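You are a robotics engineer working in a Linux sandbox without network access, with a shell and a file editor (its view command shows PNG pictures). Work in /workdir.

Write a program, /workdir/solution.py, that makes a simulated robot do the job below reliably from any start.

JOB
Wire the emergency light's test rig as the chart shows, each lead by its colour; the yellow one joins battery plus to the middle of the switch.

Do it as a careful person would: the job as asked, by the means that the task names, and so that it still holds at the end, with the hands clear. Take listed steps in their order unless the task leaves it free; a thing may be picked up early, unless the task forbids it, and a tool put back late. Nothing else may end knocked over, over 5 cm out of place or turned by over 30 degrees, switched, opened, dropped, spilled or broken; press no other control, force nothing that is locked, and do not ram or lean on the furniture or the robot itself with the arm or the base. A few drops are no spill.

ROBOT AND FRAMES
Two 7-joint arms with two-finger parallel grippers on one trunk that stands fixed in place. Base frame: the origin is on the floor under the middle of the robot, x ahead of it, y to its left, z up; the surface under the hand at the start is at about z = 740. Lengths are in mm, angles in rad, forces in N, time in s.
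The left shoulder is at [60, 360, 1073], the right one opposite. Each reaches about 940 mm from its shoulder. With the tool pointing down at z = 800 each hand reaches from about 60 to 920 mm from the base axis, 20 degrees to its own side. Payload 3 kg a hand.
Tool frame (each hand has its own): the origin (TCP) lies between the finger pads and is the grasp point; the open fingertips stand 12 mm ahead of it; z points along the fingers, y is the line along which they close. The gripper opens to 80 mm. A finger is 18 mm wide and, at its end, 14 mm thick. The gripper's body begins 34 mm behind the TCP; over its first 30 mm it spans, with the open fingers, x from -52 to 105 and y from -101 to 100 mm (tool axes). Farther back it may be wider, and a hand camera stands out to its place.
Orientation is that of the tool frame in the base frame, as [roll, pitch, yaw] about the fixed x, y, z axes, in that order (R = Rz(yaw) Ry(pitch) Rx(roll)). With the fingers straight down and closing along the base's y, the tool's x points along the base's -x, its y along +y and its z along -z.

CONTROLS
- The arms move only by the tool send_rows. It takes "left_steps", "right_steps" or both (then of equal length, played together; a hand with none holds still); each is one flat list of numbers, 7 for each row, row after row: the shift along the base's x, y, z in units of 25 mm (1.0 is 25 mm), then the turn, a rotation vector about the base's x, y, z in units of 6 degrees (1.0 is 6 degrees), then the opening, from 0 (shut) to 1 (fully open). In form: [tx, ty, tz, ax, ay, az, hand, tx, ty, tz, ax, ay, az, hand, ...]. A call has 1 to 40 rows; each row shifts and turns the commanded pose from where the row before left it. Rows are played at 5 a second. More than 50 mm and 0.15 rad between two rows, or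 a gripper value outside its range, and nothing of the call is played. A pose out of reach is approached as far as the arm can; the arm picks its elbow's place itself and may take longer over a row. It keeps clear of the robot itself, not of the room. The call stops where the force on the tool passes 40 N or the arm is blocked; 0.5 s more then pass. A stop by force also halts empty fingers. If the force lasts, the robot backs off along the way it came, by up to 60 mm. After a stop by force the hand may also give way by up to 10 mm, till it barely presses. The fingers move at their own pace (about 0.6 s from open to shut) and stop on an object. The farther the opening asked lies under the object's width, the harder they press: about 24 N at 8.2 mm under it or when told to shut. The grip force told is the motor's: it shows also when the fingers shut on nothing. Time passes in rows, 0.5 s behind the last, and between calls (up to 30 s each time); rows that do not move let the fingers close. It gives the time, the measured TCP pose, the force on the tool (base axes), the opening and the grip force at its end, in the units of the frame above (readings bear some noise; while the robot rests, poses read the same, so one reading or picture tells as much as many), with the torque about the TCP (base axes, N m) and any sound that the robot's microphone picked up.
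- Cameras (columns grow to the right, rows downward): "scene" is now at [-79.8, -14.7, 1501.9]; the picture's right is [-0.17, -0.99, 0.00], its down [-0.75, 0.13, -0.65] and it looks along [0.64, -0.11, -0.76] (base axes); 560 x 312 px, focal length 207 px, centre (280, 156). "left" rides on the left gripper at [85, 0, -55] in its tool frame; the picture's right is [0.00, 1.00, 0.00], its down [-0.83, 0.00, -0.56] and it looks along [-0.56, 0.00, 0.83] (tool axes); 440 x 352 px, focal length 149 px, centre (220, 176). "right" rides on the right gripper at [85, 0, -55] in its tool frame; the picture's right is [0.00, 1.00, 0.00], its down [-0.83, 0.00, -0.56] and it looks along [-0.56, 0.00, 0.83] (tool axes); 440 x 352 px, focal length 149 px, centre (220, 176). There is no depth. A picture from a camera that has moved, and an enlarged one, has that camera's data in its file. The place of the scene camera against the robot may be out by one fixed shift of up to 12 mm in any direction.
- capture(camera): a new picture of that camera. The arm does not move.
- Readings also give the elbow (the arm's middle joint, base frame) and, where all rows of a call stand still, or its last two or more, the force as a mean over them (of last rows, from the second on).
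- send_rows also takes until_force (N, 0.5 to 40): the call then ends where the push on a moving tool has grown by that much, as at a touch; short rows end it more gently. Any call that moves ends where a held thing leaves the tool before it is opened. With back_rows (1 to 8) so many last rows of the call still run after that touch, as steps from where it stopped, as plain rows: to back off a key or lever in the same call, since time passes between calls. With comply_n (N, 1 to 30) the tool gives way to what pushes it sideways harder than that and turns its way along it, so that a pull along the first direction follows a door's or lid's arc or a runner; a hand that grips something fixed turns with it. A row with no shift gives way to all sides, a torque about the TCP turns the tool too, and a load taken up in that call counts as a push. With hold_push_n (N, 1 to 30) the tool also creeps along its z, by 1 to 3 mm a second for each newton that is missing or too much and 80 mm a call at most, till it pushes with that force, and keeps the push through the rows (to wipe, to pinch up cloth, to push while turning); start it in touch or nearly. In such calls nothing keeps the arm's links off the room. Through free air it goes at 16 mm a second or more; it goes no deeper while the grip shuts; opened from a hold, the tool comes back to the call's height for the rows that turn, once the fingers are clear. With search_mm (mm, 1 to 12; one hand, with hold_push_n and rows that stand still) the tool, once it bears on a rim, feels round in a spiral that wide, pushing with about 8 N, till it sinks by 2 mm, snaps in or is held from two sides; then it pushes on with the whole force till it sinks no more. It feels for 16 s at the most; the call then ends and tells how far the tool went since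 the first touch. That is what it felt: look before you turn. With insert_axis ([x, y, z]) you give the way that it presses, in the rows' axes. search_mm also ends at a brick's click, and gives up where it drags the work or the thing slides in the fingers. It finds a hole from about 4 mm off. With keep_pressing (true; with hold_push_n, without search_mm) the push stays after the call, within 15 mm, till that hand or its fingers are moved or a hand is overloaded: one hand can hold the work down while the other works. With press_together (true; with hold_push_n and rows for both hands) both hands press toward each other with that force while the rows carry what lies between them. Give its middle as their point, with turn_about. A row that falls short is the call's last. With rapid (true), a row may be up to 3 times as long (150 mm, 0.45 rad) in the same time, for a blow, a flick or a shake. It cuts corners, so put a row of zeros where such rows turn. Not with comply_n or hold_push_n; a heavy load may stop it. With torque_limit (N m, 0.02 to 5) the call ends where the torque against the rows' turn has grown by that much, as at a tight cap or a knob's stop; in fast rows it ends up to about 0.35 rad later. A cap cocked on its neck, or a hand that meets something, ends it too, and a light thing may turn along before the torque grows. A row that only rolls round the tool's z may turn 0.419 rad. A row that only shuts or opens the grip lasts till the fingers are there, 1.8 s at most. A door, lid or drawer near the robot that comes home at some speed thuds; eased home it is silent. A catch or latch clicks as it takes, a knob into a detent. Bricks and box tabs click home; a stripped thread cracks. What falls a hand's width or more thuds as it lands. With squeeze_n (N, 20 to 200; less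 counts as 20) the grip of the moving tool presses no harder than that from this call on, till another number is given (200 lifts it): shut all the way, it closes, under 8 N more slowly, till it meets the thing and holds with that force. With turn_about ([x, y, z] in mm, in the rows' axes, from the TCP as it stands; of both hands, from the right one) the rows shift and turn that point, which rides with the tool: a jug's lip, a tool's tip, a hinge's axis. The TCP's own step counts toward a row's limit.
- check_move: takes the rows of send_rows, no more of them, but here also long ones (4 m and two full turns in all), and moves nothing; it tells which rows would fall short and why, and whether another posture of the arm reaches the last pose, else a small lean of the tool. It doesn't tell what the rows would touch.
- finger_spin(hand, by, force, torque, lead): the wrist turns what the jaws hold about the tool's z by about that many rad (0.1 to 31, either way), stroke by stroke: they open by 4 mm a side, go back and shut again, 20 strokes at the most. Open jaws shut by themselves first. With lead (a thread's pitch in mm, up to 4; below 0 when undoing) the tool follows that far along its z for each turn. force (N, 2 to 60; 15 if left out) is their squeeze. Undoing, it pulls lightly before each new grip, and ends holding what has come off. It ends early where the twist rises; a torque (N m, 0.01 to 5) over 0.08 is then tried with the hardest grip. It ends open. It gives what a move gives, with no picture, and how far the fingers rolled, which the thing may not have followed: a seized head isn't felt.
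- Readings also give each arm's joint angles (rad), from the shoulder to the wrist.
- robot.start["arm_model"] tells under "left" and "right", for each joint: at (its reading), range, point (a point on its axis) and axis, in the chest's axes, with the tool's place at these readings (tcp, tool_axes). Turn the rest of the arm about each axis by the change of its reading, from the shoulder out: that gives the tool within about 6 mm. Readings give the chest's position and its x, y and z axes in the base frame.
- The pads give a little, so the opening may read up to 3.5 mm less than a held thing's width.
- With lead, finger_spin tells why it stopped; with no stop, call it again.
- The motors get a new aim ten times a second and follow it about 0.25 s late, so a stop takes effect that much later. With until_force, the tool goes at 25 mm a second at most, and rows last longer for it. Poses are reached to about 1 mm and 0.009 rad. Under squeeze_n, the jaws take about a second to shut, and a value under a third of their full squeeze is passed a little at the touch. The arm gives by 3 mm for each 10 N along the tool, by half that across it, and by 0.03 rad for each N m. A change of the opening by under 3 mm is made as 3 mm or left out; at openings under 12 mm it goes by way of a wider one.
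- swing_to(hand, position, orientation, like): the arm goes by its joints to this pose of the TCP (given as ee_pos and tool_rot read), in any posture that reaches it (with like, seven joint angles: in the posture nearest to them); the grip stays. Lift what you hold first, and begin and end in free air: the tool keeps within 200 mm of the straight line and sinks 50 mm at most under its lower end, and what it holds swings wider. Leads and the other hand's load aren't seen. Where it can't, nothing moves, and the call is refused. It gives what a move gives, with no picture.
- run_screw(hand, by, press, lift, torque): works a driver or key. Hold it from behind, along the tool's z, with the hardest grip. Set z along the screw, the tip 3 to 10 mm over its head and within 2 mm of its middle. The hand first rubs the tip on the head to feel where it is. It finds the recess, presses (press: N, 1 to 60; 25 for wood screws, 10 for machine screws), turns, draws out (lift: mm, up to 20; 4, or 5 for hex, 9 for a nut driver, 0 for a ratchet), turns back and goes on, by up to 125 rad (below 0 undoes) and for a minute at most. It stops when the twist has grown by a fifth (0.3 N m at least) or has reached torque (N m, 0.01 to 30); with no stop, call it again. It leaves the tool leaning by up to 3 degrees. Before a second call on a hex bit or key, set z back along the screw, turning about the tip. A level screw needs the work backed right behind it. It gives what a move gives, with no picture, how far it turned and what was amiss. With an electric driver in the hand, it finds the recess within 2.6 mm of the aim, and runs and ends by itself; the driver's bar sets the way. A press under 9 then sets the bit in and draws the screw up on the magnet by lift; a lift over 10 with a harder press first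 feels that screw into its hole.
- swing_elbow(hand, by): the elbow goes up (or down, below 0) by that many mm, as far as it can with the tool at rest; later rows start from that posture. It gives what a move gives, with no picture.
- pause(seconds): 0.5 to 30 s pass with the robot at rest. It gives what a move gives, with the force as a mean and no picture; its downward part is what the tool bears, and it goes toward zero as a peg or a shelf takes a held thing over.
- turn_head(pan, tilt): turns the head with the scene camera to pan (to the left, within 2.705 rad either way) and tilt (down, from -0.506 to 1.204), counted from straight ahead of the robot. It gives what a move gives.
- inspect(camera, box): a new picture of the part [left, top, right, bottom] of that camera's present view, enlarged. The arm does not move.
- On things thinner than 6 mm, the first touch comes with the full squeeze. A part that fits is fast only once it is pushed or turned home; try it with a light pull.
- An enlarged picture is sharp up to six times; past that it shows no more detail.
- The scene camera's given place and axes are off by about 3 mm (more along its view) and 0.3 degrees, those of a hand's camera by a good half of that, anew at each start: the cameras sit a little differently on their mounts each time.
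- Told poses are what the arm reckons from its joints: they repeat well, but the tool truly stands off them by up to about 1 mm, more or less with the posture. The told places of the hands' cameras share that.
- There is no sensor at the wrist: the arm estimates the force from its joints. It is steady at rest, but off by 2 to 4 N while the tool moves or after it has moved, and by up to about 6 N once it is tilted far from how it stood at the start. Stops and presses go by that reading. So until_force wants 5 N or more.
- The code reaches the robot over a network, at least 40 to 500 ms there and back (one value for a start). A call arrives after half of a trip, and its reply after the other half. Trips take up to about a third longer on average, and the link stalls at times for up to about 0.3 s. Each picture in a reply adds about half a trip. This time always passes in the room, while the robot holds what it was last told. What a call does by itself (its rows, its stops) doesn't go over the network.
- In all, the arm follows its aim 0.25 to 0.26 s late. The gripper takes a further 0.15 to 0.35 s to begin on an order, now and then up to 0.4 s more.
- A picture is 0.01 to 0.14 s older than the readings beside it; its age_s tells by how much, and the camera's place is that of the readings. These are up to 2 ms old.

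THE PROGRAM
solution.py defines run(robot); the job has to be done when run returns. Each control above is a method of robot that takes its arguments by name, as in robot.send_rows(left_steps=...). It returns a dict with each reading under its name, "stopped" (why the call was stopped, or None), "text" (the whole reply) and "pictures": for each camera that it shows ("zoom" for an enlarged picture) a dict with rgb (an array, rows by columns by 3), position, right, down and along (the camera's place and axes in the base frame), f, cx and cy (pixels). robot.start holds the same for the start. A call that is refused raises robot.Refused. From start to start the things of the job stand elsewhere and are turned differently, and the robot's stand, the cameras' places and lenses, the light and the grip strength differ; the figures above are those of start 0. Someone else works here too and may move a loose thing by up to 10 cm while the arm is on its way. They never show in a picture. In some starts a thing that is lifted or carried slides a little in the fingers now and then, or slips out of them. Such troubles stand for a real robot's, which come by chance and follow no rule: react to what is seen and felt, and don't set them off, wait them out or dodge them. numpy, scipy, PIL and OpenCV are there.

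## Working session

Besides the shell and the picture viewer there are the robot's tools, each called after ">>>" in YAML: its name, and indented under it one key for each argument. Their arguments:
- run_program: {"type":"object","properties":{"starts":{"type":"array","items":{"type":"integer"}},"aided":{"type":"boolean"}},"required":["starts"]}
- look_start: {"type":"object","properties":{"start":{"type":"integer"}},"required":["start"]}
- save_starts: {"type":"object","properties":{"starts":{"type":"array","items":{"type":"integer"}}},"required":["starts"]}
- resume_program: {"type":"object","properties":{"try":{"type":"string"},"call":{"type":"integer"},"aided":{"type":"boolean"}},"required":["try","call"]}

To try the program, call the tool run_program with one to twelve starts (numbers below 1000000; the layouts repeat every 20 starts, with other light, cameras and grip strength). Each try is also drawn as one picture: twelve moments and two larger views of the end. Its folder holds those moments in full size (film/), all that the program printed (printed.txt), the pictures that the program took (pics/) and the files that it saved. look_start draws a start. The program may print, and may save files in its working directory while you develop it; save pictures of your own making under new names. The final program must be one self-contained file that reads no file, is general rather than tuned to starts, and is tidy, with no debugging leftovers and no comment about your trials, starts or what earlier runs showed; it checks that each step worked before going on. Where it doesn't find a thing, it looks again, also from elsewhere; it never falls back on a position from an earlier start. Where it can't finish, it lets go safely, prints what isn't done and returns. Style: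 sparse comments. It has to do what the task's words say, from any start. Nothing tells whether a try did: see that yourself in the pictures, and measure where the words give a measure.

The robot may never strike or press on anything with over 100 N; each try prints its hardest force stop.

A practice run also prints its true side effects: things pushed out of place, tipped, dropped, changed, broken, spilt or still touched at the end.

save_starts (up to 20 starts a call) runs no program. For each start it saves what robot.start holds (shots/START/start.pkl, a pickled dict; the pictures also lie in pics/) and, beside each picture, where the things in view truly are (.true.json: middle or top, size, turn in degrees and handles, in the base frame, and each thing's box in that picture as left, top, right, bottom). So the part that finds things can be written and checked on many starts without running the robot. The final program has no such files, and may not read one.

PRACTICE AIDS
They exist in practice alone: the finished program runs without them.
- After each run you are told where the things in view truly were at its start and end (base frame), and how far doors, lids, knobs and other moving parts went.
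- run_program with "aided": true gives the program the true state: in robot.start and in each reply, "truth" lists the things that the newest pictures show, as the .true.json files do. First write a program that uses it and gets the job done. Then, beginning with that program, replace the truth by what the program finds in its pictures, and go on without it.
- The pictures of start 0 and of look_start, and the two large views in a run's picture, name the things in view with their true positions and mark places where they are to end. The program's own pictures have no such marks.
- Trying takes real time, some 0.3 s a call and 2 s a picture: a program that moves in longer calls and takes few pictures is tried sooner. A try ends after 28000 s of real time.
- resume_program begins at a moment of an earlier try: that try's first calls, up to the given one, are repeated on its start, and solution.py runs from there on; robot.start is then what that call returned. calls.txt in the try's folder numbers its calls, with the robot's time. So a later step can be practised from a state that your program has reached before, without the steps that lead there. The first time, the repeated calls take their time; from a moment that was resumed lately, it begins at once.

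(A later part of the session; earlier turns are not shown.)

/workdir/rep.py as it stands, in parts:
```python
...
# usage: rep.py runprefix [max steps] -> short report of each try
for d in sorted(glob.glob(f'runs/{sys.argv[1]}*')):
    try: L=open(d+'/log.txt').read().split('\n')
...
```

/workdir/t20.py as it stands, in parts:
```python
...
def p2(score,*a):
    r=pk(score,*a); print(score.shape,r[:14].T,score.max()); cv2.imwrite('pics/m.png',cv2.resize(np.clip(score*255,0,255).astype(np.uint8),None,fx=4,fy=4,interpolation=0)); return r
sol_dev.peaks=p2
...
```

>>> run_program:
  starts: [111,112,113,114,115,116,117,118,119,93,96,99]

```text
start 111: the program ran to its end; ended at 456 s after 261 calls; force stops 0; side effects: none; picture: runs/027_start111/film.png
truly, at the start (base frame, mm): white patch lead middle [391.0, 299.0, 742.0]; white plug middle [497.0, 321.0, 746.0], turned -87.0 degrees; white plug middle [496.0, 273.0, 746.0], turned -94.0 degrees; red patch lead middle [406.0, 239.0, 743.0]; red plug middle [480.0, 233.0, 746.0], turned -111.0 degrees; red plug middle [462.0, 190.0, 746.0], turned -114.0 degrees; black patch lead middle [426.0, 142.0, 743.0]; black plug middle [505.0, 141.0, 746.0], turned -109.0 degrees; black plug middle [490.0, 95.0, 746.0], turned -109.0 degrees; blue patch lead middle [437.0, 39.0, 743.0]; blue plug middle [511.0, 47.0, 746.0], turned -102.0 degrees; blue plug middle [501.0, 0.0, 746.0], turned -102.0 degrees; purple patch lead middle [472.0, -134.0, 743.0]; purple plug middle [528.0, -139.0, 746.0], turned -92.0 degrees; purple plug middle [527.0, -187.0, 746.0], turned -92.0 degrees; black patch lead middle [359.0, -134.0, 743.0]
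truly, at the end (base frame, mm): white patch lead middle [516.0, 34.0, 759.0]; white plug middle [573.0, -74.0, 776.0], turned -90.0 degrees; white plug middle [573.0, 114.0, 776.0], turned -90.0 degrees; red patch lead middle [503.0, 201.0, 770.0]; red plug middle [573.0, 224.0, 776.0], turned -90.0 degrees; red plug middle [573.0, 178.0, 776.0], turned -90.0 degrees; black patch lead middle [502.0, 201.0, 767.0]; black plug middle [573.0, 256.0, 776.0], turned -90.0 degrees; black plug middle [573.0, 146.0, 776.0], turned -90.0 degrees; blue patch lead middle [503.0, 60.0, 770.0]; blue plug middle [573.0, 82.0, 776.0], turned -90.0 degrees; blue plug middle [573.0, 36.0, 776.0], turned -90.0 degrees; purple patch lead middle [513.0, -51.0, 760.0]; purple plug middle [573.0, -28.0, 776.0], turned -89.0 degrees; purple plug middle [573.0, -106.0, 776.0], turned -90.0 degrees; black patch lead middle [503.0, -162.0, 770.0]

start 112: the program ran to its end; ended at 420 s after 257 calls; force stops 0; side effects: none; picture: runs/027_start112/film.png
truly, at the start (base frame, mm): white patch lead middle [390.0, 233.0, 742.0]; white plug middle [473.0, 304.0, 746.0], turned -63.0 degrees; white plug middle [495.0, 261.0, 746.0], turned -63.0 degrees; red patch lead middle [515.0, 122.0, 743.0]; red plug middle [574.0, 166.0, 746.0], turned -70.0 degrees; red plug middle [590.0, 121.0, 746.0], turned -70.0 degrees; black patch lead middle [457.0, 21.0, 745.0]; black plug middle [507.0, 83.0, 746.0], turned -55.0 degrees; black plug middle [534.0, 43.0, 746.0], turned -55.0 degrees; blue patch lead middle [455.0, -33.0, 744.0]; blue plug middle [524.0, -8.0, 747.0], turned -90.0 degrees; blue plug middle [527.0, -55.0, 746.0], turned -88.0 degrees; purple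 patch lead middle [393.0, -110.0, 743.0]; purple plug middle [465.0, -87.0, 746.0], turned -91.0 degrees; purple plug middle [464.0, -135.0, 746.0], turned -91.0 degrees; black patch lead middle [508.0, -213.0, 743.0]
truly, at the end (base frame, mm): white patch lead middle [529.0, -29.0, 759.0]; white plug middle [623.0, 64.0, 776.0], turned -90.0 degrees; white plug middle [623.0, -124.0, 776.0], turned -90.0 degrees; red patch lead middle [553.0, 154.0, 771.0]; red plug middle [623.0, 174.0, 776.0], turned -90.0 degrees; red plug middle [623.0, 128.0, 776.0], turned -90.0 degrees; black patch lead middle [554.0, 151.0, 760.0]; black plug middle [623.0, 206.0, 776.0], turned -90.0 degrees; black plug middle [623.0, 96.0, 776.0], turned -90.0 degrees; blue patch lead middle [560.0, -1.0, 773.0]; blue plug middle [623.0, -14.0, 776.0], turned -90.0 degrees; blue plug middle [623.0, 32.0, 776.0], turned -90.0 degrees; purple patch lead middle [555.0, -118.0, 768.0]; purple plug middle [623.0, -78.0, 776.0], turned -89.0 degrees; purple plug middle [623.0, -156.0, 776.0], turned -90.0 degrees; black patch lead middle [553.0, -212.0, 770.0]

start 113: the program ran to its end; ended at 427 s after 256 calls; force stops 0; side effects: none; picture: runs/027_start113/film.png
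truly, at the start (base frame, mm): white patch lead middle [347.0, 492.0, 742.0]; white plug middle [450.0, 455.0, 746.0], turned -122.0 degrees; white plug middle [425.0, 415.0, 746.0], turned -122.0 degrees; red patch lead middle [350.0, 327.0, 743.0]; red plug middle [421.0, 350.0, 746.0], turned -91.0 degrees; red plug middle [420.0, 302.0, 746.0], turned -91.0 degrees; black patch lead middle [405.0, 220.0, 743.0]; black plug middle [484.0, 233.0, 746.0], turned -98.0 degrees; black plug middle [477.0, 186.0, 746.0], turned -98.0 degrees; blue patch lead middle [314.0, 165.0, 743.0]; blue plug middle [385.0, 142.0, 746.0], turned -127.0 degrees; blue plug middle [356.0, 104.0, 746.0], turned -127.0 degrees; purple patch lead middle [403.0, 85.0, 743.0]; purple plug middle [475.0, 114.0, 746.0], turned -94.0 degrees; purple plug middle [471.0, 66.0, 746.0], turned -94.0 degrees; black patch lead middle [418.0, -94.0, 743.0]
truly, at the end (base frame, mm): white patch lead middle [429.0, 120.0, 759.0]; white plug middle [523.0, 214.0, 776.0], turned -90.0 degrees; white plug middle [523.0, 26.0, 776.0], turned -90.0 degrees; red patch lead middle [453.0, 300.0, 771.0]; red plug middle [523.0, 324.0, 776.0], turned -90.0 degrees; red plug middle [523.0, 278.0, 776.0], turned -90.0 degrees; black patch lead middle [452.0, 301.0, 766.0]; black plug middle [523.0, 356.0, 776.0], turned -90.0 degrees; black plug middle [523.0, 246.0, 776.0], turned -90.0 degrees; blue patch lead middle [454.0, 160.0, 764.0]; blue plug middle [523.0, 182.0, 776.0], turned -90.0 degrees; blue plug middle [523.0, 136.0, 776.0], turned -90.0 degrees; purple patch lead middle [456.0, 25.0, 767.0]; purple plug middle [523.0, 72.0, 776.0], turned -90.0 degrees; purple plug middle [523.0, -6.0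, 776.0], turned -90.0 degrees; black patch lead middle [453.0, -60.0, 771.0]

start 114: the program ran to its end; ended at 526 s after 307 calls; force stops 0; side effects: none; picture: runs/027_start114/film.png
truly, at the start (base frame, mm): white patch lead middle [529.0, 286.0, 742.0]; white plug middle [633.0, 315.0, 746.0], turned -77.0 degrees; white plug middle [636.0, 270.0, 746.0], turned -89.0 degrees; red patch lead middle [543.0, 211.0, 743.0]; red plug middle [616.0, 228.0, 746.0], turned -93.0 degrees; red plug middle [610.0, 181.0, 746.0], turned -96.0 degrees; black patch lead middle [557.0, 95.0, 743.0]; black plug middle [624.0, 138.0, 746.0], turned -75.0 degrees; black plug middle [637.0, 92.0, 746.0], turned -75.0 degrees; blue patch lead middle [447.0, -4.0, 743.0]; blue plug middle [520.0, 13.0, 746.0], turned -95.0 degrees; blue plug middle [515.0, -35.0, 746.0], turned -95.0 degrees; purple patch lead middle [549.0, -44.0, 743.0]; purple plug middle [605.0, 10.0, 746.0], turned -82.0 degrees; purple plug middle [611.0, -37.0, 746.0], turned -82.0 degrees; black patch lead middle [456.0, -239.0, 743.0]
truly, at the end (base frame, mm): white patch lead middle [579.0, -29.0, 759.0]; white plug middle [673.0, 64.0, 776.0], turned -90.0 degrees; white plug middle [673.0, -124.0, 776.0], turned -90.0 degrees; red patch lead middle [603.0, 151.0, 769.0]; red plug middle [673.0, 174.0, 776.0], turned -90.0 degrees; red plug middle [673.0, 128.0, 776.0], turned -90.0 degrees; black patch lead middle [605.0, 150.0, 758.0]; black plug middle [673.0, 206.0, 775.0], turned -90.0 degrees; black plug middle [673.0, 96.0, 776.0], turned -90.0 degrees; blue patch lead middle [605.0, 11.0, 763.0]; blue plug middle [673.0, 32.0, 776.0], turned -90.0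 degrees; blue plug middle [673.0, -14.0, 776.0], turned -90.0 degrees; purple patch lead middle [609.0, -132.0, 765.0]; purple plug middle [673.0, -78.0, 776.0], turned -90.0 degrees; purple plug middle [673.0, -156.0, 776.0], turned -90.0 degrees; black patch lead middle [605.0, -209.0, 764.0]

start 115: the program ran to its end; ended at 516 s after 262 calls; force stops 0; side effects: none; picture: runs/027_start115/film.png
truly, at the start (base frame, mm): white patch lead middle [390.0, 433.0, 742.0]; white plug middle [499.0, 431.0, 746.0], turned -104.0 degrees; white plug middle [488.0, 385.0, 746.0], turned -104.0 degrees; red patch lead middle [264.0, 220.0, 743.0]; red plug middle [318.0, 271.0, 746.0], turned -65.0 degrees; red plug middle [338.0, 228.0, 746.0], turned -65.0 degrees; black patch lead middle [408.0, 90.0, 743.0]; black plug middle [469.0, 142.0, 746.0], turned -67.0 degrees; black plug middle [488.0, 97.0, 746.0], turned -67.0 degrees; blue patch lead middle [348.0, 60.0, 744.0]; blue plug middle [419.0, 85.0, 746.0], turned -89.0 degrees; blue plug middle [419.0, 34.0, 746.0], turned -92.0 degrees; purple patch lead middle [277.0, -28.0, 743.0]; purple plug middle [341.0, 10.0, 746.0], turned -78.0 degrees; purple plug middle [352.0, -37.0, 746.0], turned -78.0 degrees; black patch lead middle [353.0, -145.0, 743.0]
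truly, at the end (base frame, mm): white patch lead middle [430.0, 71.0, 758.0]; white plug middle [523.0, 164.0, 776.0], turned -90.0 degrees; white plug middle [523.0, -24.0, 776.0], turned -90.0 degrees; red patch lead middle [459.0, 242.0, 760.0]; red plug middle [523.0, 274.0, 776.0], turned -90.0 degrees; red plug middle [523.0, 228.0, 776.0], turned -90.0 degrees; black patch lead middle [456.0, 255.0, 761.0]; black plug middle [523.0, 306.0, 776.0], turned -90.0 degrees; black plug middle [523.0, 196.0, 776.0], turned -90.0 degrees; blue patch lead middle [453.0, 110.0, 771.0]; blue plug middle [523.0, 132.0, 776.0], turned -90.0 degrees; blue plug middle [523.0, 86.0, 776.0], turned -90.0 degrees; purple patch lead middle [455.0, -18.0, 766.0]; purple plug middle [523.0, 22.0, 776.0], turned -90.0 degrees; purple plug middle [523.0, -56.0, 776.0], turned -90.0 degrees; black patch lead middle [453.0, -113.0, 771.0]

start 116: the program ran to its end; ended at 456 s after 246 calls; force stops 0; side effects: none; picture: runs/027_start116/film.png
truly, at the start (base frame, mm): white patch lead middle [402.0, 398.0, 742.0]; white plug middle [484.0, 470.0, 746.0], turned -61.0 degrees; white plug middle [507.0, 428.0, 746.0], turned -61.0 degrees; red patch lead middle [531.0, 391.0, 743.0]; red plug middle [585.0, 443.0, 746.0], turned -65.0 degrees; red plug middle [605.0, 399.0, 746.0], turned -65.0 degrees; black patch lead middle [478.0, 336.0, 743.0]; black plug middle [558.0, 330.0, 746.0], turned -112.0 degrees; black plug middle [540.0, 285.0, 746.0], turned -112.0 degrees; blue patch lead middle [500.0, 157.0, 743.0]; blue plug middle [574.0, 151.0, 746.0], turned -113.0 degrees; blue plug middle [555.0, 107.0, 746.0], turned -113.0 degrees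; purple patch lead middle [419.0, 23.0, 743.0]; purple plug middle [480.0, 66.0, 746.0], turned -74.0 degrees; purple plug middle [494.0, 20.0, 746.0], turned -74.0 degrees; black patch lead middle [511.0, -95.0, 743.0]
truly, at the end (base frame, mm): white patch lead middle [529.0, 121.0, 759.0]; white plug middle [623.0, 214.0, 776.0], turned -90.0 degrees; white plug middle [623.0, 26.0, 776.0], turned -90.0 degrees; red patch lead middle [554.0, 301.0, 765.0]; red plug middle [623.0, 324.0, 775.0], turned -91.0 degrees; red plug middle [623.0, 278.0, 776.0], turned -90.0 degrees; black patch lead middle [552.0, 299.0, 763.0]; black plug middle [623.0, 355.0, 775.0], turned -88.0 degrees; black plug middle [623.0, 246.0, 776.0], turned -90.0 degrees; blue patch lead middle [553.0, 160.0, 771.0]; blue plug middle [623.0, 182.0, 776.0], turned -90.0 degrees; blue plug middle [623.0, 136.0, 776.0], turned -91.0 degrees; purple patch lead middle [555.0, 33.0, 766.0]; purple plug middle [623.0, 72.0, 776.0], turned -90.0 degrees; purple plug middle [623.0, -6.0, 776.0], turned -90.0 degrees; black patch lead middle [553.0, -60.0, 771.0]

start 117: the program ran to its end; ended at 511 s after 303 calls; force stops 0; side effects: none; picture: runs/027_start117/film.png
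truly, at the start (base frame, mm): white patch lead middle [553.0, 389.0, 742.0]; white plug middle [656.0, 424.0, 746.0], turned -83.0 degrees; white plug middle [661.0, 377.0, 746.0], turned -83.0 degrees; red patch lead middle [520.0, 327.0, 743.0]; red plug middle [594.0, 333.0, 746.0], turned -105.0 degrees; red plug middle [582.0, 286.0, 746.0], turned -105.0 degrees; black patch lead middle [605.0, 175.0, 743.0]; black plug middle [661.0, 232.0, 746.0], turned -62.0 degrees; black plug middle [683.0, 190.0, 746.0], turned -62.0 degrees; blue patch lead middle [602.0, 73.0, 743.0]; blue plug middle [660.0, 120.0, 746.0], turned -71.0 degrees; blue plug middle [676.0, 74.0, 746.0], turned -71.0 degrees; purple patch lead middle [617.0, -31.0, 743.0]; purple plug middle [687.0, -5.0, 746.0], turned -89.0 degrees; purple plug middle [688.0, -53.0, 746.0], turned -89.0 degrees; black patch lead middle [531.0, -111.0, 743.0]
truly, at the end (base frame, mm): white patch lead middle [629.0, 71.0, 758.0]; white plug middle [723.0, 164.0, 776.0], turned -90.0 degrees; white plug middle [723.0, -24.0, 776.0], turned -90.0 degrees; red patch lead middle [657.0, 255.0, 760.0]; red plug middle [723.0, 274.0, 776.0], turned -90.0 degrees; red plug middle [723.0, 228.0, 776.0], turned -90.0 degrees; black patch lead middle [665.0, 241.0, 761.0]; black plug middle [723.0, 306.0, 776.0], turned -90.0 degrees; black plug middle [723.0, 196.0, 776.0], turned -90.0 degrees; blue patch lead middle [653.0, 110.0, 770.0]; blue plug middle [723.0, 132.0, 776.0], turned -90.0 degrees; blue plug middle [723.0, 86.0, 776.0], turned -90.0 degrees; purple patch lead middle [656.0, -15.0, 764.0]; purple plug middle [723.0, 22.0, 776.0], turned -90.0 degrees; purple plug middle [723.0, -56.0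, 776.0], turned -90.0 degrees; black patch lead middle [654.0, -111.0, 764.0]

start 118: the program ran to its end; ended at 569 s after 293 calls; force stops 0; side effects: none; picture: runs/027_start118/film.png
truly, at the start (base frame, mm): white patch lead middle [376.0, 293.0, 742.0]; white plug middle [469.0, 349.0, 746.0], turned -72.0 degrees; white plug middle [484.0, 304.0, 746.0], turned -72.0 degrees; red patch lead middle [396.0, 265.0, 745.0]; red plug middle [470.0, 258.0, 746.0], turned -113.0 degrees; red plug middle [451.0, 214.0, 746.0], turned -114.0 degrees; black patch lead middle [446.0, 174.0, 743.0]; black plug middle [526.0, 181.0, 746.0], turned -103.0 degrees; black plug middle [515.0, 134.0, 746.0], turned -103.0 degrees; blue patch lead middle [390.0, 64.0, 743.0]; blue plug middle [465.0, 58.0, 746.0], turned -113.0 degrees; blue plug middle [446.0, 14.0, 746.0], turned -113.0 degrees; purple patch lead middle [393.0, -65.0, 743.0]; purple plug middle [464.0, -44.0, 746.0], turned -92.0 degrees; purple plug middle [462.0, -92.0, 746.0], turned -92.0 degrees; black patch lead middle [441.0, -217.0, 743.0]
truly, at the end (base frame, mm): white patch lead middle [479.0, 20.0, 759.0]; white plug middle [573.0, 114.0, 776.0], turned -90.0 degrees; white plug middle [573.0, -74.0, 776.0], turned -90.0 degrees; red patch lead middle [506.0, 206.0, 761.0]; red plug middle [573.0, 224.0, 777.0], turned -91.0 degrees; red plug middle [573.0, 178.0, 775.0], turned -89.0 degrees; black patch lead middle [506.0, 205.0, 760.0]; black plug middle [573.0, 256.0, 776.0], turned -90.0 degrees; black plug middle [573.0, 146.0, 776.0], turned -90.0 degrees; blue patch lead middle [503.0, 60.0, 770.0]; blue plug middle [573.0, 82.0, 776.0],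 turned -90.0 degrees; blue plug middle [573.0, 36.0, 776.0], turned -90.0 degrees; purple patch lead middle [505.0, -66.0, 766.0]; purple plug middle [573.0, -28.0, 776.0], turned -90.0 degrees; purple plug middle [573.0, -106.0, 776.0], turned -91.0 degrees; black patch lead middle [503.0, -161.0, 770.0]

start 119: the program ran to its end; ended at 552 s after 300 calls; force stops 0; side effects: none; picture: runs/027_start119/film.png
truly, at the start (base frame, mm): white patch lead middle [339.0, 276.0, 742.0]; white plug middle [427.0, 340.0, 746.0], turned -67.0 degrees; white plug middle [446.0, 296.0, 746.0], turned -67.0 degrees; red patch lead middle [320.0, 202.0, 743.0]; red plug middle [392.0, 223.0, 746.0], turned -93.0 degrees; red plug middle [390.0, 175.0, 746.0], turned -93.0 degrees; black patch lead middle [420.0, 144.0, 743.0]; black plug middle [502.0, 140.0, 746.0], turned -118.0 degrees; black plug middle [479.0, 98.0, 746.0], turned -118.0 degrees; blue patch lead middle [391.0, 41.0, 743.0]; blue plug middle [465.0, 31.0, 746.0], turned -116.0 degrees; blue plug middle [443.0, -12.0, 746.0], turned -116.0 degrees; purple patch lead middle [400.0, -126.0, 743.0]; purple plug middle [442.0, -64.0, 746.0], turned -53.0 degrees; purple plug middle [471.0, -103.0, 746.0], turned -53.0 degrees; black patch lead middle [365.0, -185.0, 743.0]
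truly, at the end (base frame, mm): white patch lead middle [480.0, 19.0, 759.0]; white plug middle [573.0, 114.0, 776.0], turned -90.0 degrees; white plug middle [573.0, -74.0, 776.0], turned -90.0 degrees; red patch lead middle [503.0, 204.0, 769.0]; red plug middle [573.0, 224.0, 776.0], turned -90.0 degrees; red plug middle [573.0, 178.0, 776.0], turned -89.0 degrees; black patch lead middle [503.0, 199.0, 766.0]; black plug middle [573.0, 256.0, 776.0], turned -90.0 degrees; black plug middle [573.0, 146.0, 776.0], turned -91.0 degrees; blue patch lead middle [503.0, 59.0, 771.0]; blue plug middle [573.0, 82.0, 776.0], turned -90.0 degrees; blue plug middle [573.0, 36.0, 777.0], turned -90.0 degrees; purple patch lead middle [505.0, -67.0, 765.0]; purple plug middle [573.0, -28.0, 776.0], turned -90.0 degrees; purple plug middle [573.0, -106.0, 776.0], turned -90.0 degrees; black patch lead middle [504.0, -164.0, 766.0]

start 93: the program ran to its end; ended at 431 s after 258 calls; force stops 0; side effects: none; picture: runs/027_start93/film.png
truly, at the start (base frame, mm): white patch lead middle [347.0, 492.0, 742.0]; white plug middle [450.0, 455.0, 746.0], turned -122.0 degrees; white plug middle [425.0, 415.0, 746.0], turned -122.0 degrees; red patch lead middle [350.0, 327.0, 743.0]; red plug middle [421.0, 350.0, 746.0], turned -91.0 degrees; red plug middle [420.0, 302.0, 746.0], turned -91.0 degrees; black patch lead middle [405.0, 220.0, 743.0]; black plug middle [484.0, 233.0, 746.0], turned -98.0 degrees; black plug middle [477.0, 186.0, 746.0], turned -98.0 degrees; blue patch lead middle [314.0, 165.0, 743.0]; blue plug middle [385.0, 142.0, 746.0], turned -127.0 degrees; blue plug middle [356.0, 104.0, 746.0], turned -127.0 degrees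; purple patch lead middle [403.0, 85.0, 743.0]; purple plug middle [475.0, 114.0, 746.0], turned -94.0 degrees; purple plug middle [471.0, 66.0, 746.0], turned -94.0 degrees; black patch lead middle [418.0, -94.0, 743.0]
truly, at the end (base frame, mm): white patch lead middle [429.0, 119.0, 759.0]; white plug middle [523.0, 214.0, 776.0], turned -90.0 degrees; white plug middle [523.0, 26.0, 776.0], turned -90.0 degrees; red patch lead middle [453.0, 300.0, 770.0]; red plug middle [523.0, 324.0, 776.0], turned -90.0 degrees; red plug middle [523.0, 278.0, 776.0], turned -90.0 degrees; black patch lead middle [452.0, 301.0, 766.0]; black plug middle [523.0, 356.0, 776.0], turned -90.0 degrees; black plug middle [523.0, 246.0, 776.0], turned -90.0 degrees; blue patch lead middle [454.0, 161.0, 763.0]; blue plug middle [523.0, 182.0, 776.0], turned -90.0 degrees; blue plug middle [523.0, 136.0, 775.0], turned -89.0 degrees; purple patch lead middle [456.0, 26.0, 767.0]; purple plug middle [523.0, 72.0, 776.0], turned -90.0 degrees; purple plug middle [523.0, -6.0, 776.0], turned -90.0 degrees; black patch lead middle [453.0, -60.0, 771.0]

start 96: the program ran to its end; ended at 853 s after 499 calls; force stops 1, the hardest at 40 N; side effects: none; picture: runs/027_start96/film.png
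truly, at the start (base frame, mm): white patch lead middle [402.0, 398.0, 742.0]; white plug middle [484.0, 470.0, 746.0], turned -61.0 degrees; white plug middle [507.0, 428.0, 746.0], turned -61.0 degrees; red patch lead middle [531.0, 391.0, 743.0]; red plug middle [586.0, 442.0, 746.0], turned -65.0 degrees; red plug middle [606.0, 399.0, 746.0], turned -65.0 degrees; black patch lead middle [478.0, 336.0, 743.0]; black plug middle [558.0, 330.0, 746.0], turned -112.0 degrees; black plug middle [540.0, 285.0, 746.0], turned -112.0 degrees; blue patch lead middle [500.0, 157.0, 743.0]; blue plug middle [575.0, 150.0, 746.0], turned -114.0 degrees; blue plug middle [555.0, 106.0, 746.0], turned -113.0 degrees; purple patch lead middle [419.0, 23.0, 743.0]; purple plug middle [480.0, 66.0, 746.0], turned -74.0 degrees; purple plug middle [494.0, 20.0, 746.0], turned -74.0 degrees; black patch lead middle [511.0, -95.0, 743.0]
truly, at the end (base frame, mm): white patch lead middle [529.0, 120.0, 759.0]; white plug middle [623.0, 214.0, 776.0], turned -90.0 degrees; white plug middle [623.0, 26.0, 776.0], turned -90.0 degrees; red patch lead middle [572.0, 325.0, 768.0]; red plug middle [623.0, 324.0, 776.0], turned 90.0 degrees; red plug middle [623.0, 278.0, 777.0], turned 91.0 degrees; black patch lead middle [556.0, 297.0, 758.0]; black plug middle [623.0, 356.0, 775.0], turned -91.0 degrees; black plug middle [623.0, 246.0, 776.0], turned -90.0 degrees; blue patch lead middle [553.0, 159.0, 770.0]; blue plug middle [623.0, 182.0, 776.0], turned -90.0 degrees; blue plug middle [623.0, 136.0, 776.0], turned -90.0 degrees; purple patch lead middle [555.0, 32.0, 767.0]; purple plug middle [623.0, 72.0, 776.0], turned -90.0 degrees; purple plug middle [623.0, -6.0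, 776.0], turned -90.0 degrees; black patch lead middle [553.0, -60.0, 770.0]

start 99: the program ran to its end; ended at 531 s after 289 calls; force stops 0; side effects: none; picture: runs/027_start99/film.png
truly, at the start (base frame, mm): white patch lead middle [339.0, 276.0, 742.0]; white plug middle [427.0, 340.0, 746.0], turned -67.0 degrees; white plug middle [446.0, 296.0, 746.0], turned -67.0 degrees; red patch lead middle [320.0, 203.0, 743.0]; red plug middle [392.0, 223.0, 746.0], turned -93.0 degrees; red plug middle [390.0, 175.0, 746.0], turned -93.0 degrees; black patch lead middle [419.0, 144.0, 743.0]; black plug middle [502.0, 140.0, 746.0], turned -118.0 degrees; black plug middle [479.0, 98.0, 746.0], turned -118.0 degrees; blue patch lead middle [391.0, 41.0, 743.0]; blue plug middle [465.0, 31.0, 746.0], turned -116.0 degrees; blue plug middle [443.0, -12.0, 746.0], turned -116.0 degrees; purple patch lead middle [400.0, -126.0, 743.0]; purple plug middle [442.0, -64.0, 746.0], turned -53.0 degrees; purple plug middle [471.0, -102.0, 746.0], turned -53.0 degrees; black patch lead middle [365.0, -184.0, 743.0]
truly, at the end (base frame, mm): white patch lead middle [479.0, 20.0, 761.0]; white plug middle [573.0, 114.0, 776.0], turned -90.0 degrees; white plug middle [573.0, -74.0, 776.0], turned -90.0 degrees; red patch lead middle [508.0, 211.0, 762.0]; red plug middle [573.0, 224.0, 776.0], turned -90.0 degrees; red plug middle [573.0, 178.0, 776.0], turned -90.0 degrees; black patch lead middle [503.0, 196.0, 767.0]; black plug middle [573.0, 256.0, 776.0], turned -90.0 degrees; black plug middle [573.0, 146.0, 776.0], turned -90.0 degrees; blue patch lead middle [503.0, 60.0, 769.0]; blue plug middle [573.0, 82.0, 776.0], turned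 -90.0 degrees; blue plug middle [573.0, 36.0, 776.0], turned -90.0 degrees; purple patch lead middle [506.0, -66.0, 763.0]; purple plug middle [573.0, -28.0, 776.0], turned -90.0 degrees; purple plug middle [573.0, -106.0, 776.0], turned -91.0 degrees; black patch lead middle [503.0, -161.0, 769.0]
```

```bash
cd /workdir && python rep.py 027; cat > endm.py <<'EOF'
import sys,glob,cv2,numpy as np
# usage: endm.py prefix -> the last two enlarged scene pictures of every try, side by side
import json,os
rows=[]
for d in sorted(glob.glob(f'runs/{sys.argv[1]}*')):
    fs=sorted(glob.glob(d+'/pics/*.png'))
    keep=[]
    for f in fs[::-1]:
        im=cv2.imread(f)
        if im.shape[1]==560: keep.append(im)
        if len(keep)==2: break
    im=np.hstack([k[70:270] for k in keep[::-1]])
    cv2.putText(im,d.split('start')[1],(3,20),0,.7,(0,255,255),2); rows.append(cv2.resize(im,None,fx=.85,fy=.85,interpolation=cv2.INTER_AREA))
if len(rows)%2: rows.append(0*rows[0])
cv2.imwrite('pics/m.png',np.vstack([np.hstack(rows[k:k+2]) for k in range(0,len(rows),2)]))
EOF
ls runs/027_start111 | grep -v jpg; ls runs/027_start111/pics | tail -6; ls runs/027_start111/pics | wc -l;  python endm.py 027
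```

```text
027_start111 END 14 [0, 0, 0, 0, 0, 0, 0] re2 re1 bl0 bl3 bl5 bl6 pu10^ pu8 bl12 bl11 wh9 wh4 ye7 ye13
     158.5 blue 6 | plug [19.64 79.38] 742.55 yaw -0.84 pitch 0.04 misfit 0.02
027_start112 END 14 [0, 0, 0, 0, 0, 0, 0] re1 re2 bl0^ bl3 bl12 bl11 pu10 pu8 bl5 bl6 wh9 wh4 ye7 ye13
     240.9 blue 5 | grasp left [490.79 -14.06 754.2 ] -1.52 cost 49.54 op 19.0 entry -36
027_start113 END 14 [0, 0, 0, 0, 0, 0, 0] re2 re1 bl11 bl12 bl0 bl3 bl5^ bl6 pu10 pu8 wh9 wh4 ye7 ye13
027_start114 END 14 [0, 0, 0, 0, 1, 1, 0] bl5^ pu10 bl6 pu8 re2 bl3^ re1 bl0 bl11 bl11! bl12 wh9 ye7 ye13 wh9 wh4
     310.6 black 11 | * 322.5 pop None
     376.6 white 9 | set down [-240.  165.] 6.5 [-2.5  0.8 12.6]
027_start115 END 14 [0, 0, 0, 0, 0, 0, 0] re2 re1 bl0^ bl3 bl12 bl11 bl5 bl6 pu10 pu8 wh9 wh4 ye7 ye13
     50.4 red 1 | grasp left [346.15 276.09 754.2 ] 1.71 cost 90.33 op 32.0 entry 0
     132.1 black 3 | grasp left [433.64 242.71 756.2 ] -0.7 cost 42.9 op 24.0 entry -50
     132.1 black 3 | set down [-290.  165.] 9.5 [1.2 0.  1.2]
027_start116 END 14 [0, 0, 0, 0, 0, 0, 0] bl3 bl0 bl5 bl6 pu10 pu8 re2 re1 bl11 bl12 wh9 wh4 ye7 ye13
027_start117 END 14 [1, 1, 0, 0, 0, 0, 1] bl5 bl6 pu8 pu10 bl0 re1^ re2> bl3> re2 bl11 bl12 bl3 wh9 wh4 ye7 ye7 ye13
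     192.3 red 2 | set down [-150.  165.] 9.1 [-8.   1.8 19.3]
     220.9 black 3 | set down [-290.  165.] 8.9 [-4.9  1.2 15.5]
     421.5 yellow 7 | set down [240. 165.] 7.3 [-4.6 -3.  18.3]
027_start118 END 14 [1, 0, 0, 0, 0, 0, 0] bl5 bl6 re1^ bl0 pu8 pu10 bl11 bl12 re1^ bl3 re2 ye7 ye13 wh9 wh4
     79.4 red 1 | push [-203.96   21.2 ] -6.4 28.32 8.2 10.5 [-20.2  -1.8  -3.8]
     79.4 red 1 | set down [-200.   85.] 10.8 [-2.6  5.1 27.4]
     79.4 red 1 | TROUBLE the plug did not go into 12 V +
     292.9 red 1 | felt [-203.96   17.7 ] 0.0 28.41 7.8 10.8 [-1.3 -0.6  1.6]
     342.2 black 3 | set down [-160.  115.] 8.7 [-0.9  0.4 20. ]
027_start119 END 14 [0, 1, 0, 0, 0, 1, 0] re1 re2 bl0 bl3 bl5 bl6 pu8 pu10 bl11 bl12 bl3 wh9 wh4 ye7 ye13 wh4
     111.1 black 3 | push [-125.87   18.37] -1.1 27.71 8.2 10.5 [-0.2 -1.4  0.8]
     111.1 black 3 | set down [-110.   85.] 8.7 [-1.   2.3 20.5]
     111.1 black 3 | TROUBLE the plug did not go into relay 85
     341.8 black 3 | felt [-125.67   17.37] 0.6 27.8 8.8 10.4 [-0.8  0.2  0.9]
     407.8 white 4 | push [-94.27  22.02] -0.4 28.08 8.4 10.5 [-1.7 -0.2 -2.5]
     407.8 white 4 | set down [-100.  135.] 9.4 [-3.5 -5.3 15.6]
     407.8 white 4 | TROUBLE the plug did not go into relay 87a
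     521.5 white 4 | felt [-93.67  18.32] 0.7 28.39 8.4 10.5 [-1.2 -0.1 -0.1]
027_start93 END 14 [0, 0, 0, 0, 0, 0, 0] re2 re1 bl11 bl12 bl0 bl3 bl5^ bl6 pu10 pu8 ye7 ye13 wh9 wh4
027_start96 END 14 [8, 0, 0, 0, 0, 0, 0] bl11 bl12 bl5 bl6 bl3 bl0 re2 re1 pu10 pu8 re1 re1 re2! re1 re1 re1 re1^ re1! re2 wh9 wh4 ye7 ye13
     121.6 black 3 | plug [-164.79   97.34] 740.7 yaw -0.39 pitch 0.05 misfit 0.04
     200.1 red 1 | push [-203.51   20.94] -1.5 28.1 7.8 10.6 [-25.9   1.2   7.1]
     200.1 red 1 | set down [-100.  135.] 9.3 [-4.4  4.1 23.3]
     200.1 red 1 | TROUBLE the plug did not go into 12 V +
     291.6 red 1 | plug [-112.93  126.96] 745.41 yaw -0.75 pitch 0.1 misfit 0.16
     291.6 red 1 | grasp left [504.96 238.25 756.2 ] -1.0 cost 76.59 op 28.0 entry 36
     291.6 red 1 | TROUBLE the fingers did not get hold of a plug alone
     291.6 red 1 | sweep
     323.5 red 1 | plug [-159.24  136.26] 746.66 yaw -1.74 pitch 0.05 misfit 0.11
     323.5 red 1 | grasp left [501.1  282.75 756.2 ] -1.74 cost 72.73 op 19.0 entry 36
     323.5 red 1 | TROUBLE the fingers did not get hold of a plug alone
     323.5 red 1 | sweep
     362.3 red 2 | * 375.6 pop None
     362.3 red 2 | sweep
     413.5 red 1 | plug [-167.62  160.62] 746.01 yaw -1.9 pitch 0.01 misfit 0.15
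     413.5 red 1 | TROUBLE the fingers did not get hold of a plug alone
     413.5 red 1 | sweep
     448.2 red 1 | plug [-196.98  145.74] 745.36 yaw -2.35 pitch 0.03 misfit 0.16
     448.2 red 1 | TROUBLE the fingers did not get hold of a plug alone
     448.2 red 1 | sweep
     488.0 red 1 | plug [-216.56  120.88] 745.5 yaw -2.73 pitch 0.06 misfit 0.19
     488.0 red 1 | grasp left [518.57 338.36 756.2 ] -2.73 cost 57.34 op 19.0 entry 36
     488.0 red 1 | * 516.1 pop None
     488.0 red 1 | set down [-260.  135.] 9.5 [-5.4  2.9 26.9]
     488.0 red 1 | * 537.8 None stopped in row 5 (left hand): the force on the tool passed its limit at 40 N 
     488.0 red 1 | felt [-195.67    7.47] -1.4 28.14 9.5 10.6 [-4.3 -0.3  3.2]
     488.0 red 1 | push [-194.88   11.77] 0.2 28.14 9.5 10.6 [1.  0.1 0.9]
     488.0 red 1 | set down [-260.  135.] 9.4 [-5.2  0.5 26.2]
     488.0 red 1 | TROUBLE the plug did not go into 12 V +
     488.0 red 1 | sweep
     573.8 red 1 | grasp left [476.77 387.62 756.2 ] 0.01 cost 108.53 op 23.0 entry 36
     573.8 red 1 | set down [-230.  165.] 9.3 [-5.   1.  25.8]
     573.8 red 1 | felt [-203.72   23.24] 0.2 32.27 9.3 10.6 [-2.7  0.3  1.8]
     573.8 red 1 | sweep
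     638.9 red 1 | * 652.8 pop None
     638.9 red 1 | felt [-203.5    19.04] 0.6 28.34 7.7 10.6 [-3.9 -0.1  2.1]
     638.9 red 1 | sweep
027_start99 END 14 [1, 0, 0, 0, 0, 0, 0] re1 re1^ bl0 re2 bl3 bl5 bl6 pu8 pu10 bl11 bl12 ye7 ye13 wh9 wh4
     11.6 red 1 | push [-203.39   21.48] -7.3 27.95 8.6 10.6 [-22.4   0.2  -6.1]
     11.6 red 1 | set down [-200.   85.] 12.1 [-3.3  3.9 24. ]
     11.6 red 1 | TROUBLE the plug did not go into 12 V +
     52.9 red 1 | felt [-203.69   18.38] 0.1 27.65 8.3 10.6 [-1.8  0.1 -0.1]
     132.2 red 2 | set down [-150.  105.] 8.4 [-3.7  1.5 18.2]
calls.txt
film
film.png
log.txt
pics
printed.txt
solution.py
292_zoom.json
292_zoom.png
298_zoom.json
298_zoom.png
299_zoom.json
299_zoom.png
140
```

View /workdir/pics/m.png

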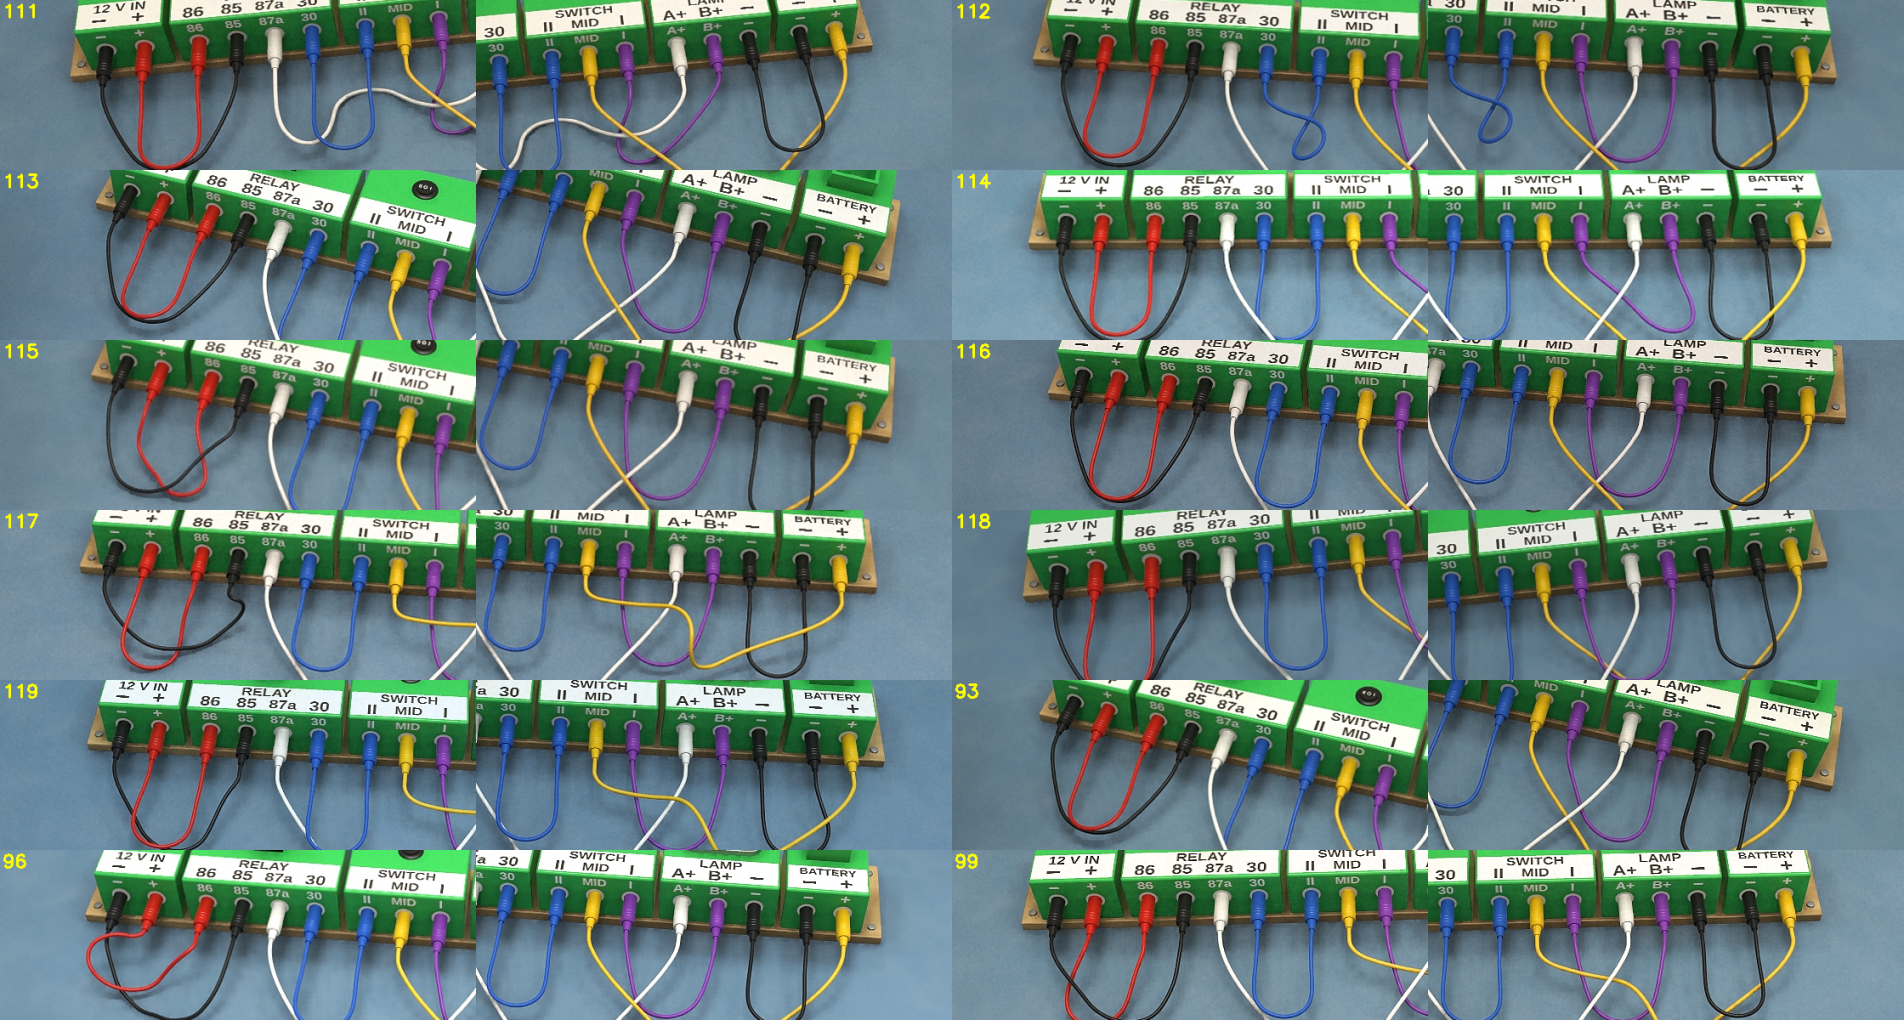

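```bash
cd /workdir && python seq.py 027_start96 3 1.0 140 700; grep -v 'pic s' runs/027_start96/log.txt | awk '/^== 200.1/,/^== 700/' | grep -v '^socket\|^ring\|^eased\|^landed' | cut -c1-140 | head -70
```

```text
== 200.1 red 1 [-273.91  111.  ] yaw 1.18 
plug [-273.44  109.46] 746.49 yaw 1.19 pitch 0.01 misfit 0.01
grasp left [525.95 391.29 754.2 ] 1.19 rev False direct True cost 28.89 op 24.0 entry 0
down [525.8 391.1 753.7] [-0.5 -0.4  1.8] 23.8
shut [525.9 391.2 753.8] [-0.5 -0.2  1.7] 10.9
push [-203.51   20.94] -1.5 28.1 7.8 10.6 [-25.9   1.2   7.1]
trouble the plug did not go into 12 V +
set down [-100.  135.] 9.3 [-4.4  4.1 23.3]
TROUBLE the plug did not go into 12 V +
== 236.8 purple 10 [ 99.86 144.84] yaw 0.28 
plug [ 99.62 144.84] 746.01 yaw 0.29 pitch -0.01 misfit 0.01
grasp right [489.93  20.04 754.2 ] 0.29 rev False direct True cost 33.9 op 24.0 entry 0
down [490.   19.7 754.3] [ 0.  -0.4  2.8] 23.8
shut [490.4  19.8 754.5] [ 0.  -0.4  2.8] 10.6
   * 258.4 snap None 
push [125.7   17.62] -0.3 27.62 8.5 10.6 [-19.3  -7.6   6.2]
== 263.4 purple 8 [ 50.54 142.04] yaw 1.5 
plug [ 50.31 140.17] 745.89 yaw 1.53 pitch -0.0 misfit 0.01
grasp left [497.2   67.23 754.2 ] 1.53 rev False direct True cost 32.24 op 24.0 entry 0
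down [497.4  67.5 754.2] [-0.1 -1.1  2.2] 23.8
shut [497.5  67.5 754. ] [ 0.  -1.2  2.6] 10.9
   * 286.1 snap None 
push [48.81 15.49] -1.3 27.71 8.0 10.9 [-10.1   1.7   0.5]
== 291.6 red 1 [-112.84  125.47] yaw -0.72 
plug [-112.93  126.96] 745.41 yaw -0.75 pitch 0.1 misfit 0.16
grasp left [504.96 238.25 756.2 ] -1.0 rev False direct True cost 76.59 op 28.0 entry 36
down [504.7 238.9 755.9] [ 0.5 -0.8  0.8] 28.1
shut [504.8 238.9 756.1] [ 0.5 -0.5  0.9] 0.0
TROUBLE the fingers did not get hold of a plug alone
sweep
== 323.5 red 1 [-157.13  134.96] yaw -1.73 
plug [-159.24  136.26] 746.66 yaw -1.74 pitch 0.05 misfit 0.11
grasp left [501.1  282.75 756.2 ] -1.74 rev False direct True cost 72.73 op 19.0 entry 36
down [501.2 281.9 756.8] [-0.2 -1.5  2.3] 19.1
shut [501.3 282.  756.4] [ 0.1 -0.2  2.3] 4.0
TROUBLE the fingers did not get hold of a plug alone
posture [ -76.1  419.9 1364.1] [ -64.9  350.  1375.1] [-64.1, 352.0, 1375.1]
sweep
== 362.3 red 2 [0 0] yaw 0 RELAY
down [617.8 279.2 783.6] [-0.3 -0.6  3.1] 19.1
shut [617.8 278.8 783.7] [ 0.1 -1.7  3. ] 10.6
   * 375.6 pop None 
pulled 10.6 [ 1.2 -0.1  1.9]
   * 398.4 snap None 
push [-157.7    18.88] 0.1 28.08 7.7 10.6 [-22.2   1.2   9.6]
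sweep
== 413.5 red 1 [-167.63  158.77] yaw -1.91 
plug [-167.62  160.62] 746.01 yaw -1.9 pitch 0.01 misfit 0.15
grasp left [477.2  290.94 754.2 ] -1.9 rev False direct True cost 35.49 op 24.0 entry 24
down [477.8 290.3 754.5] [-1.  -0.6  1.9] 23.8
shut [477.8 290.3 754.5] [-0.5 -0.4  1.9] 4.0
TROUBLE the fingers did not get hold of a plug alone
sweep
== 448.2 red 1 [-198.01  142.01] yaw -2.37 
plug [-196.98  145.74] 745.36 yaw -2.35 pitch 0.03 misfit 0.16
grasp left [493.13 319.64 754.2 ] -2.35 rev False direct True cost 36.36 op 24.0 entry 24
down [493.2 319.9 754.5] [0.  0.2 2.6] 24.1
shut [493.1 319.6 754.3] [0.5 0.2 2.4] 4.0
TROUBLE the fingers did not get hold of a plug alone
sweep
posture [ -75.9  436.9 1360. ] [ -64.9  350.  1375.1] [-63.0, 352.1, 1376.1]
posture [ -74.9 -515.8 1326. ] [ -77. -433. 1360.] [-77.1, -431.9, 1361.0]
== 488.0 red 1 [-212.72  120.51] yaw -2.71 
plug [-216.56  120.88] 745.5 yaw -2.73 pitch 0.06 misfit 0.19
grasp left [518.57 338.36 756.2 ] -2.73 rev False direct True cost 57.34 op 19.0 entry 36
down [518.7 338.2 756.5] [-1.  -0.3  1.2] 19.1
shut [518.8 338.2 756.3] [-0.7 -0.3  1.4] 10.6
   * 516.1 pop None 
set down [-260.  135.] 9.5 [-5.4  2.9 26.9]
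   * 537.8 None stopped in row 5 (left hand): the force on the tool passed its limit at 40 N (the readings are from after the  
```

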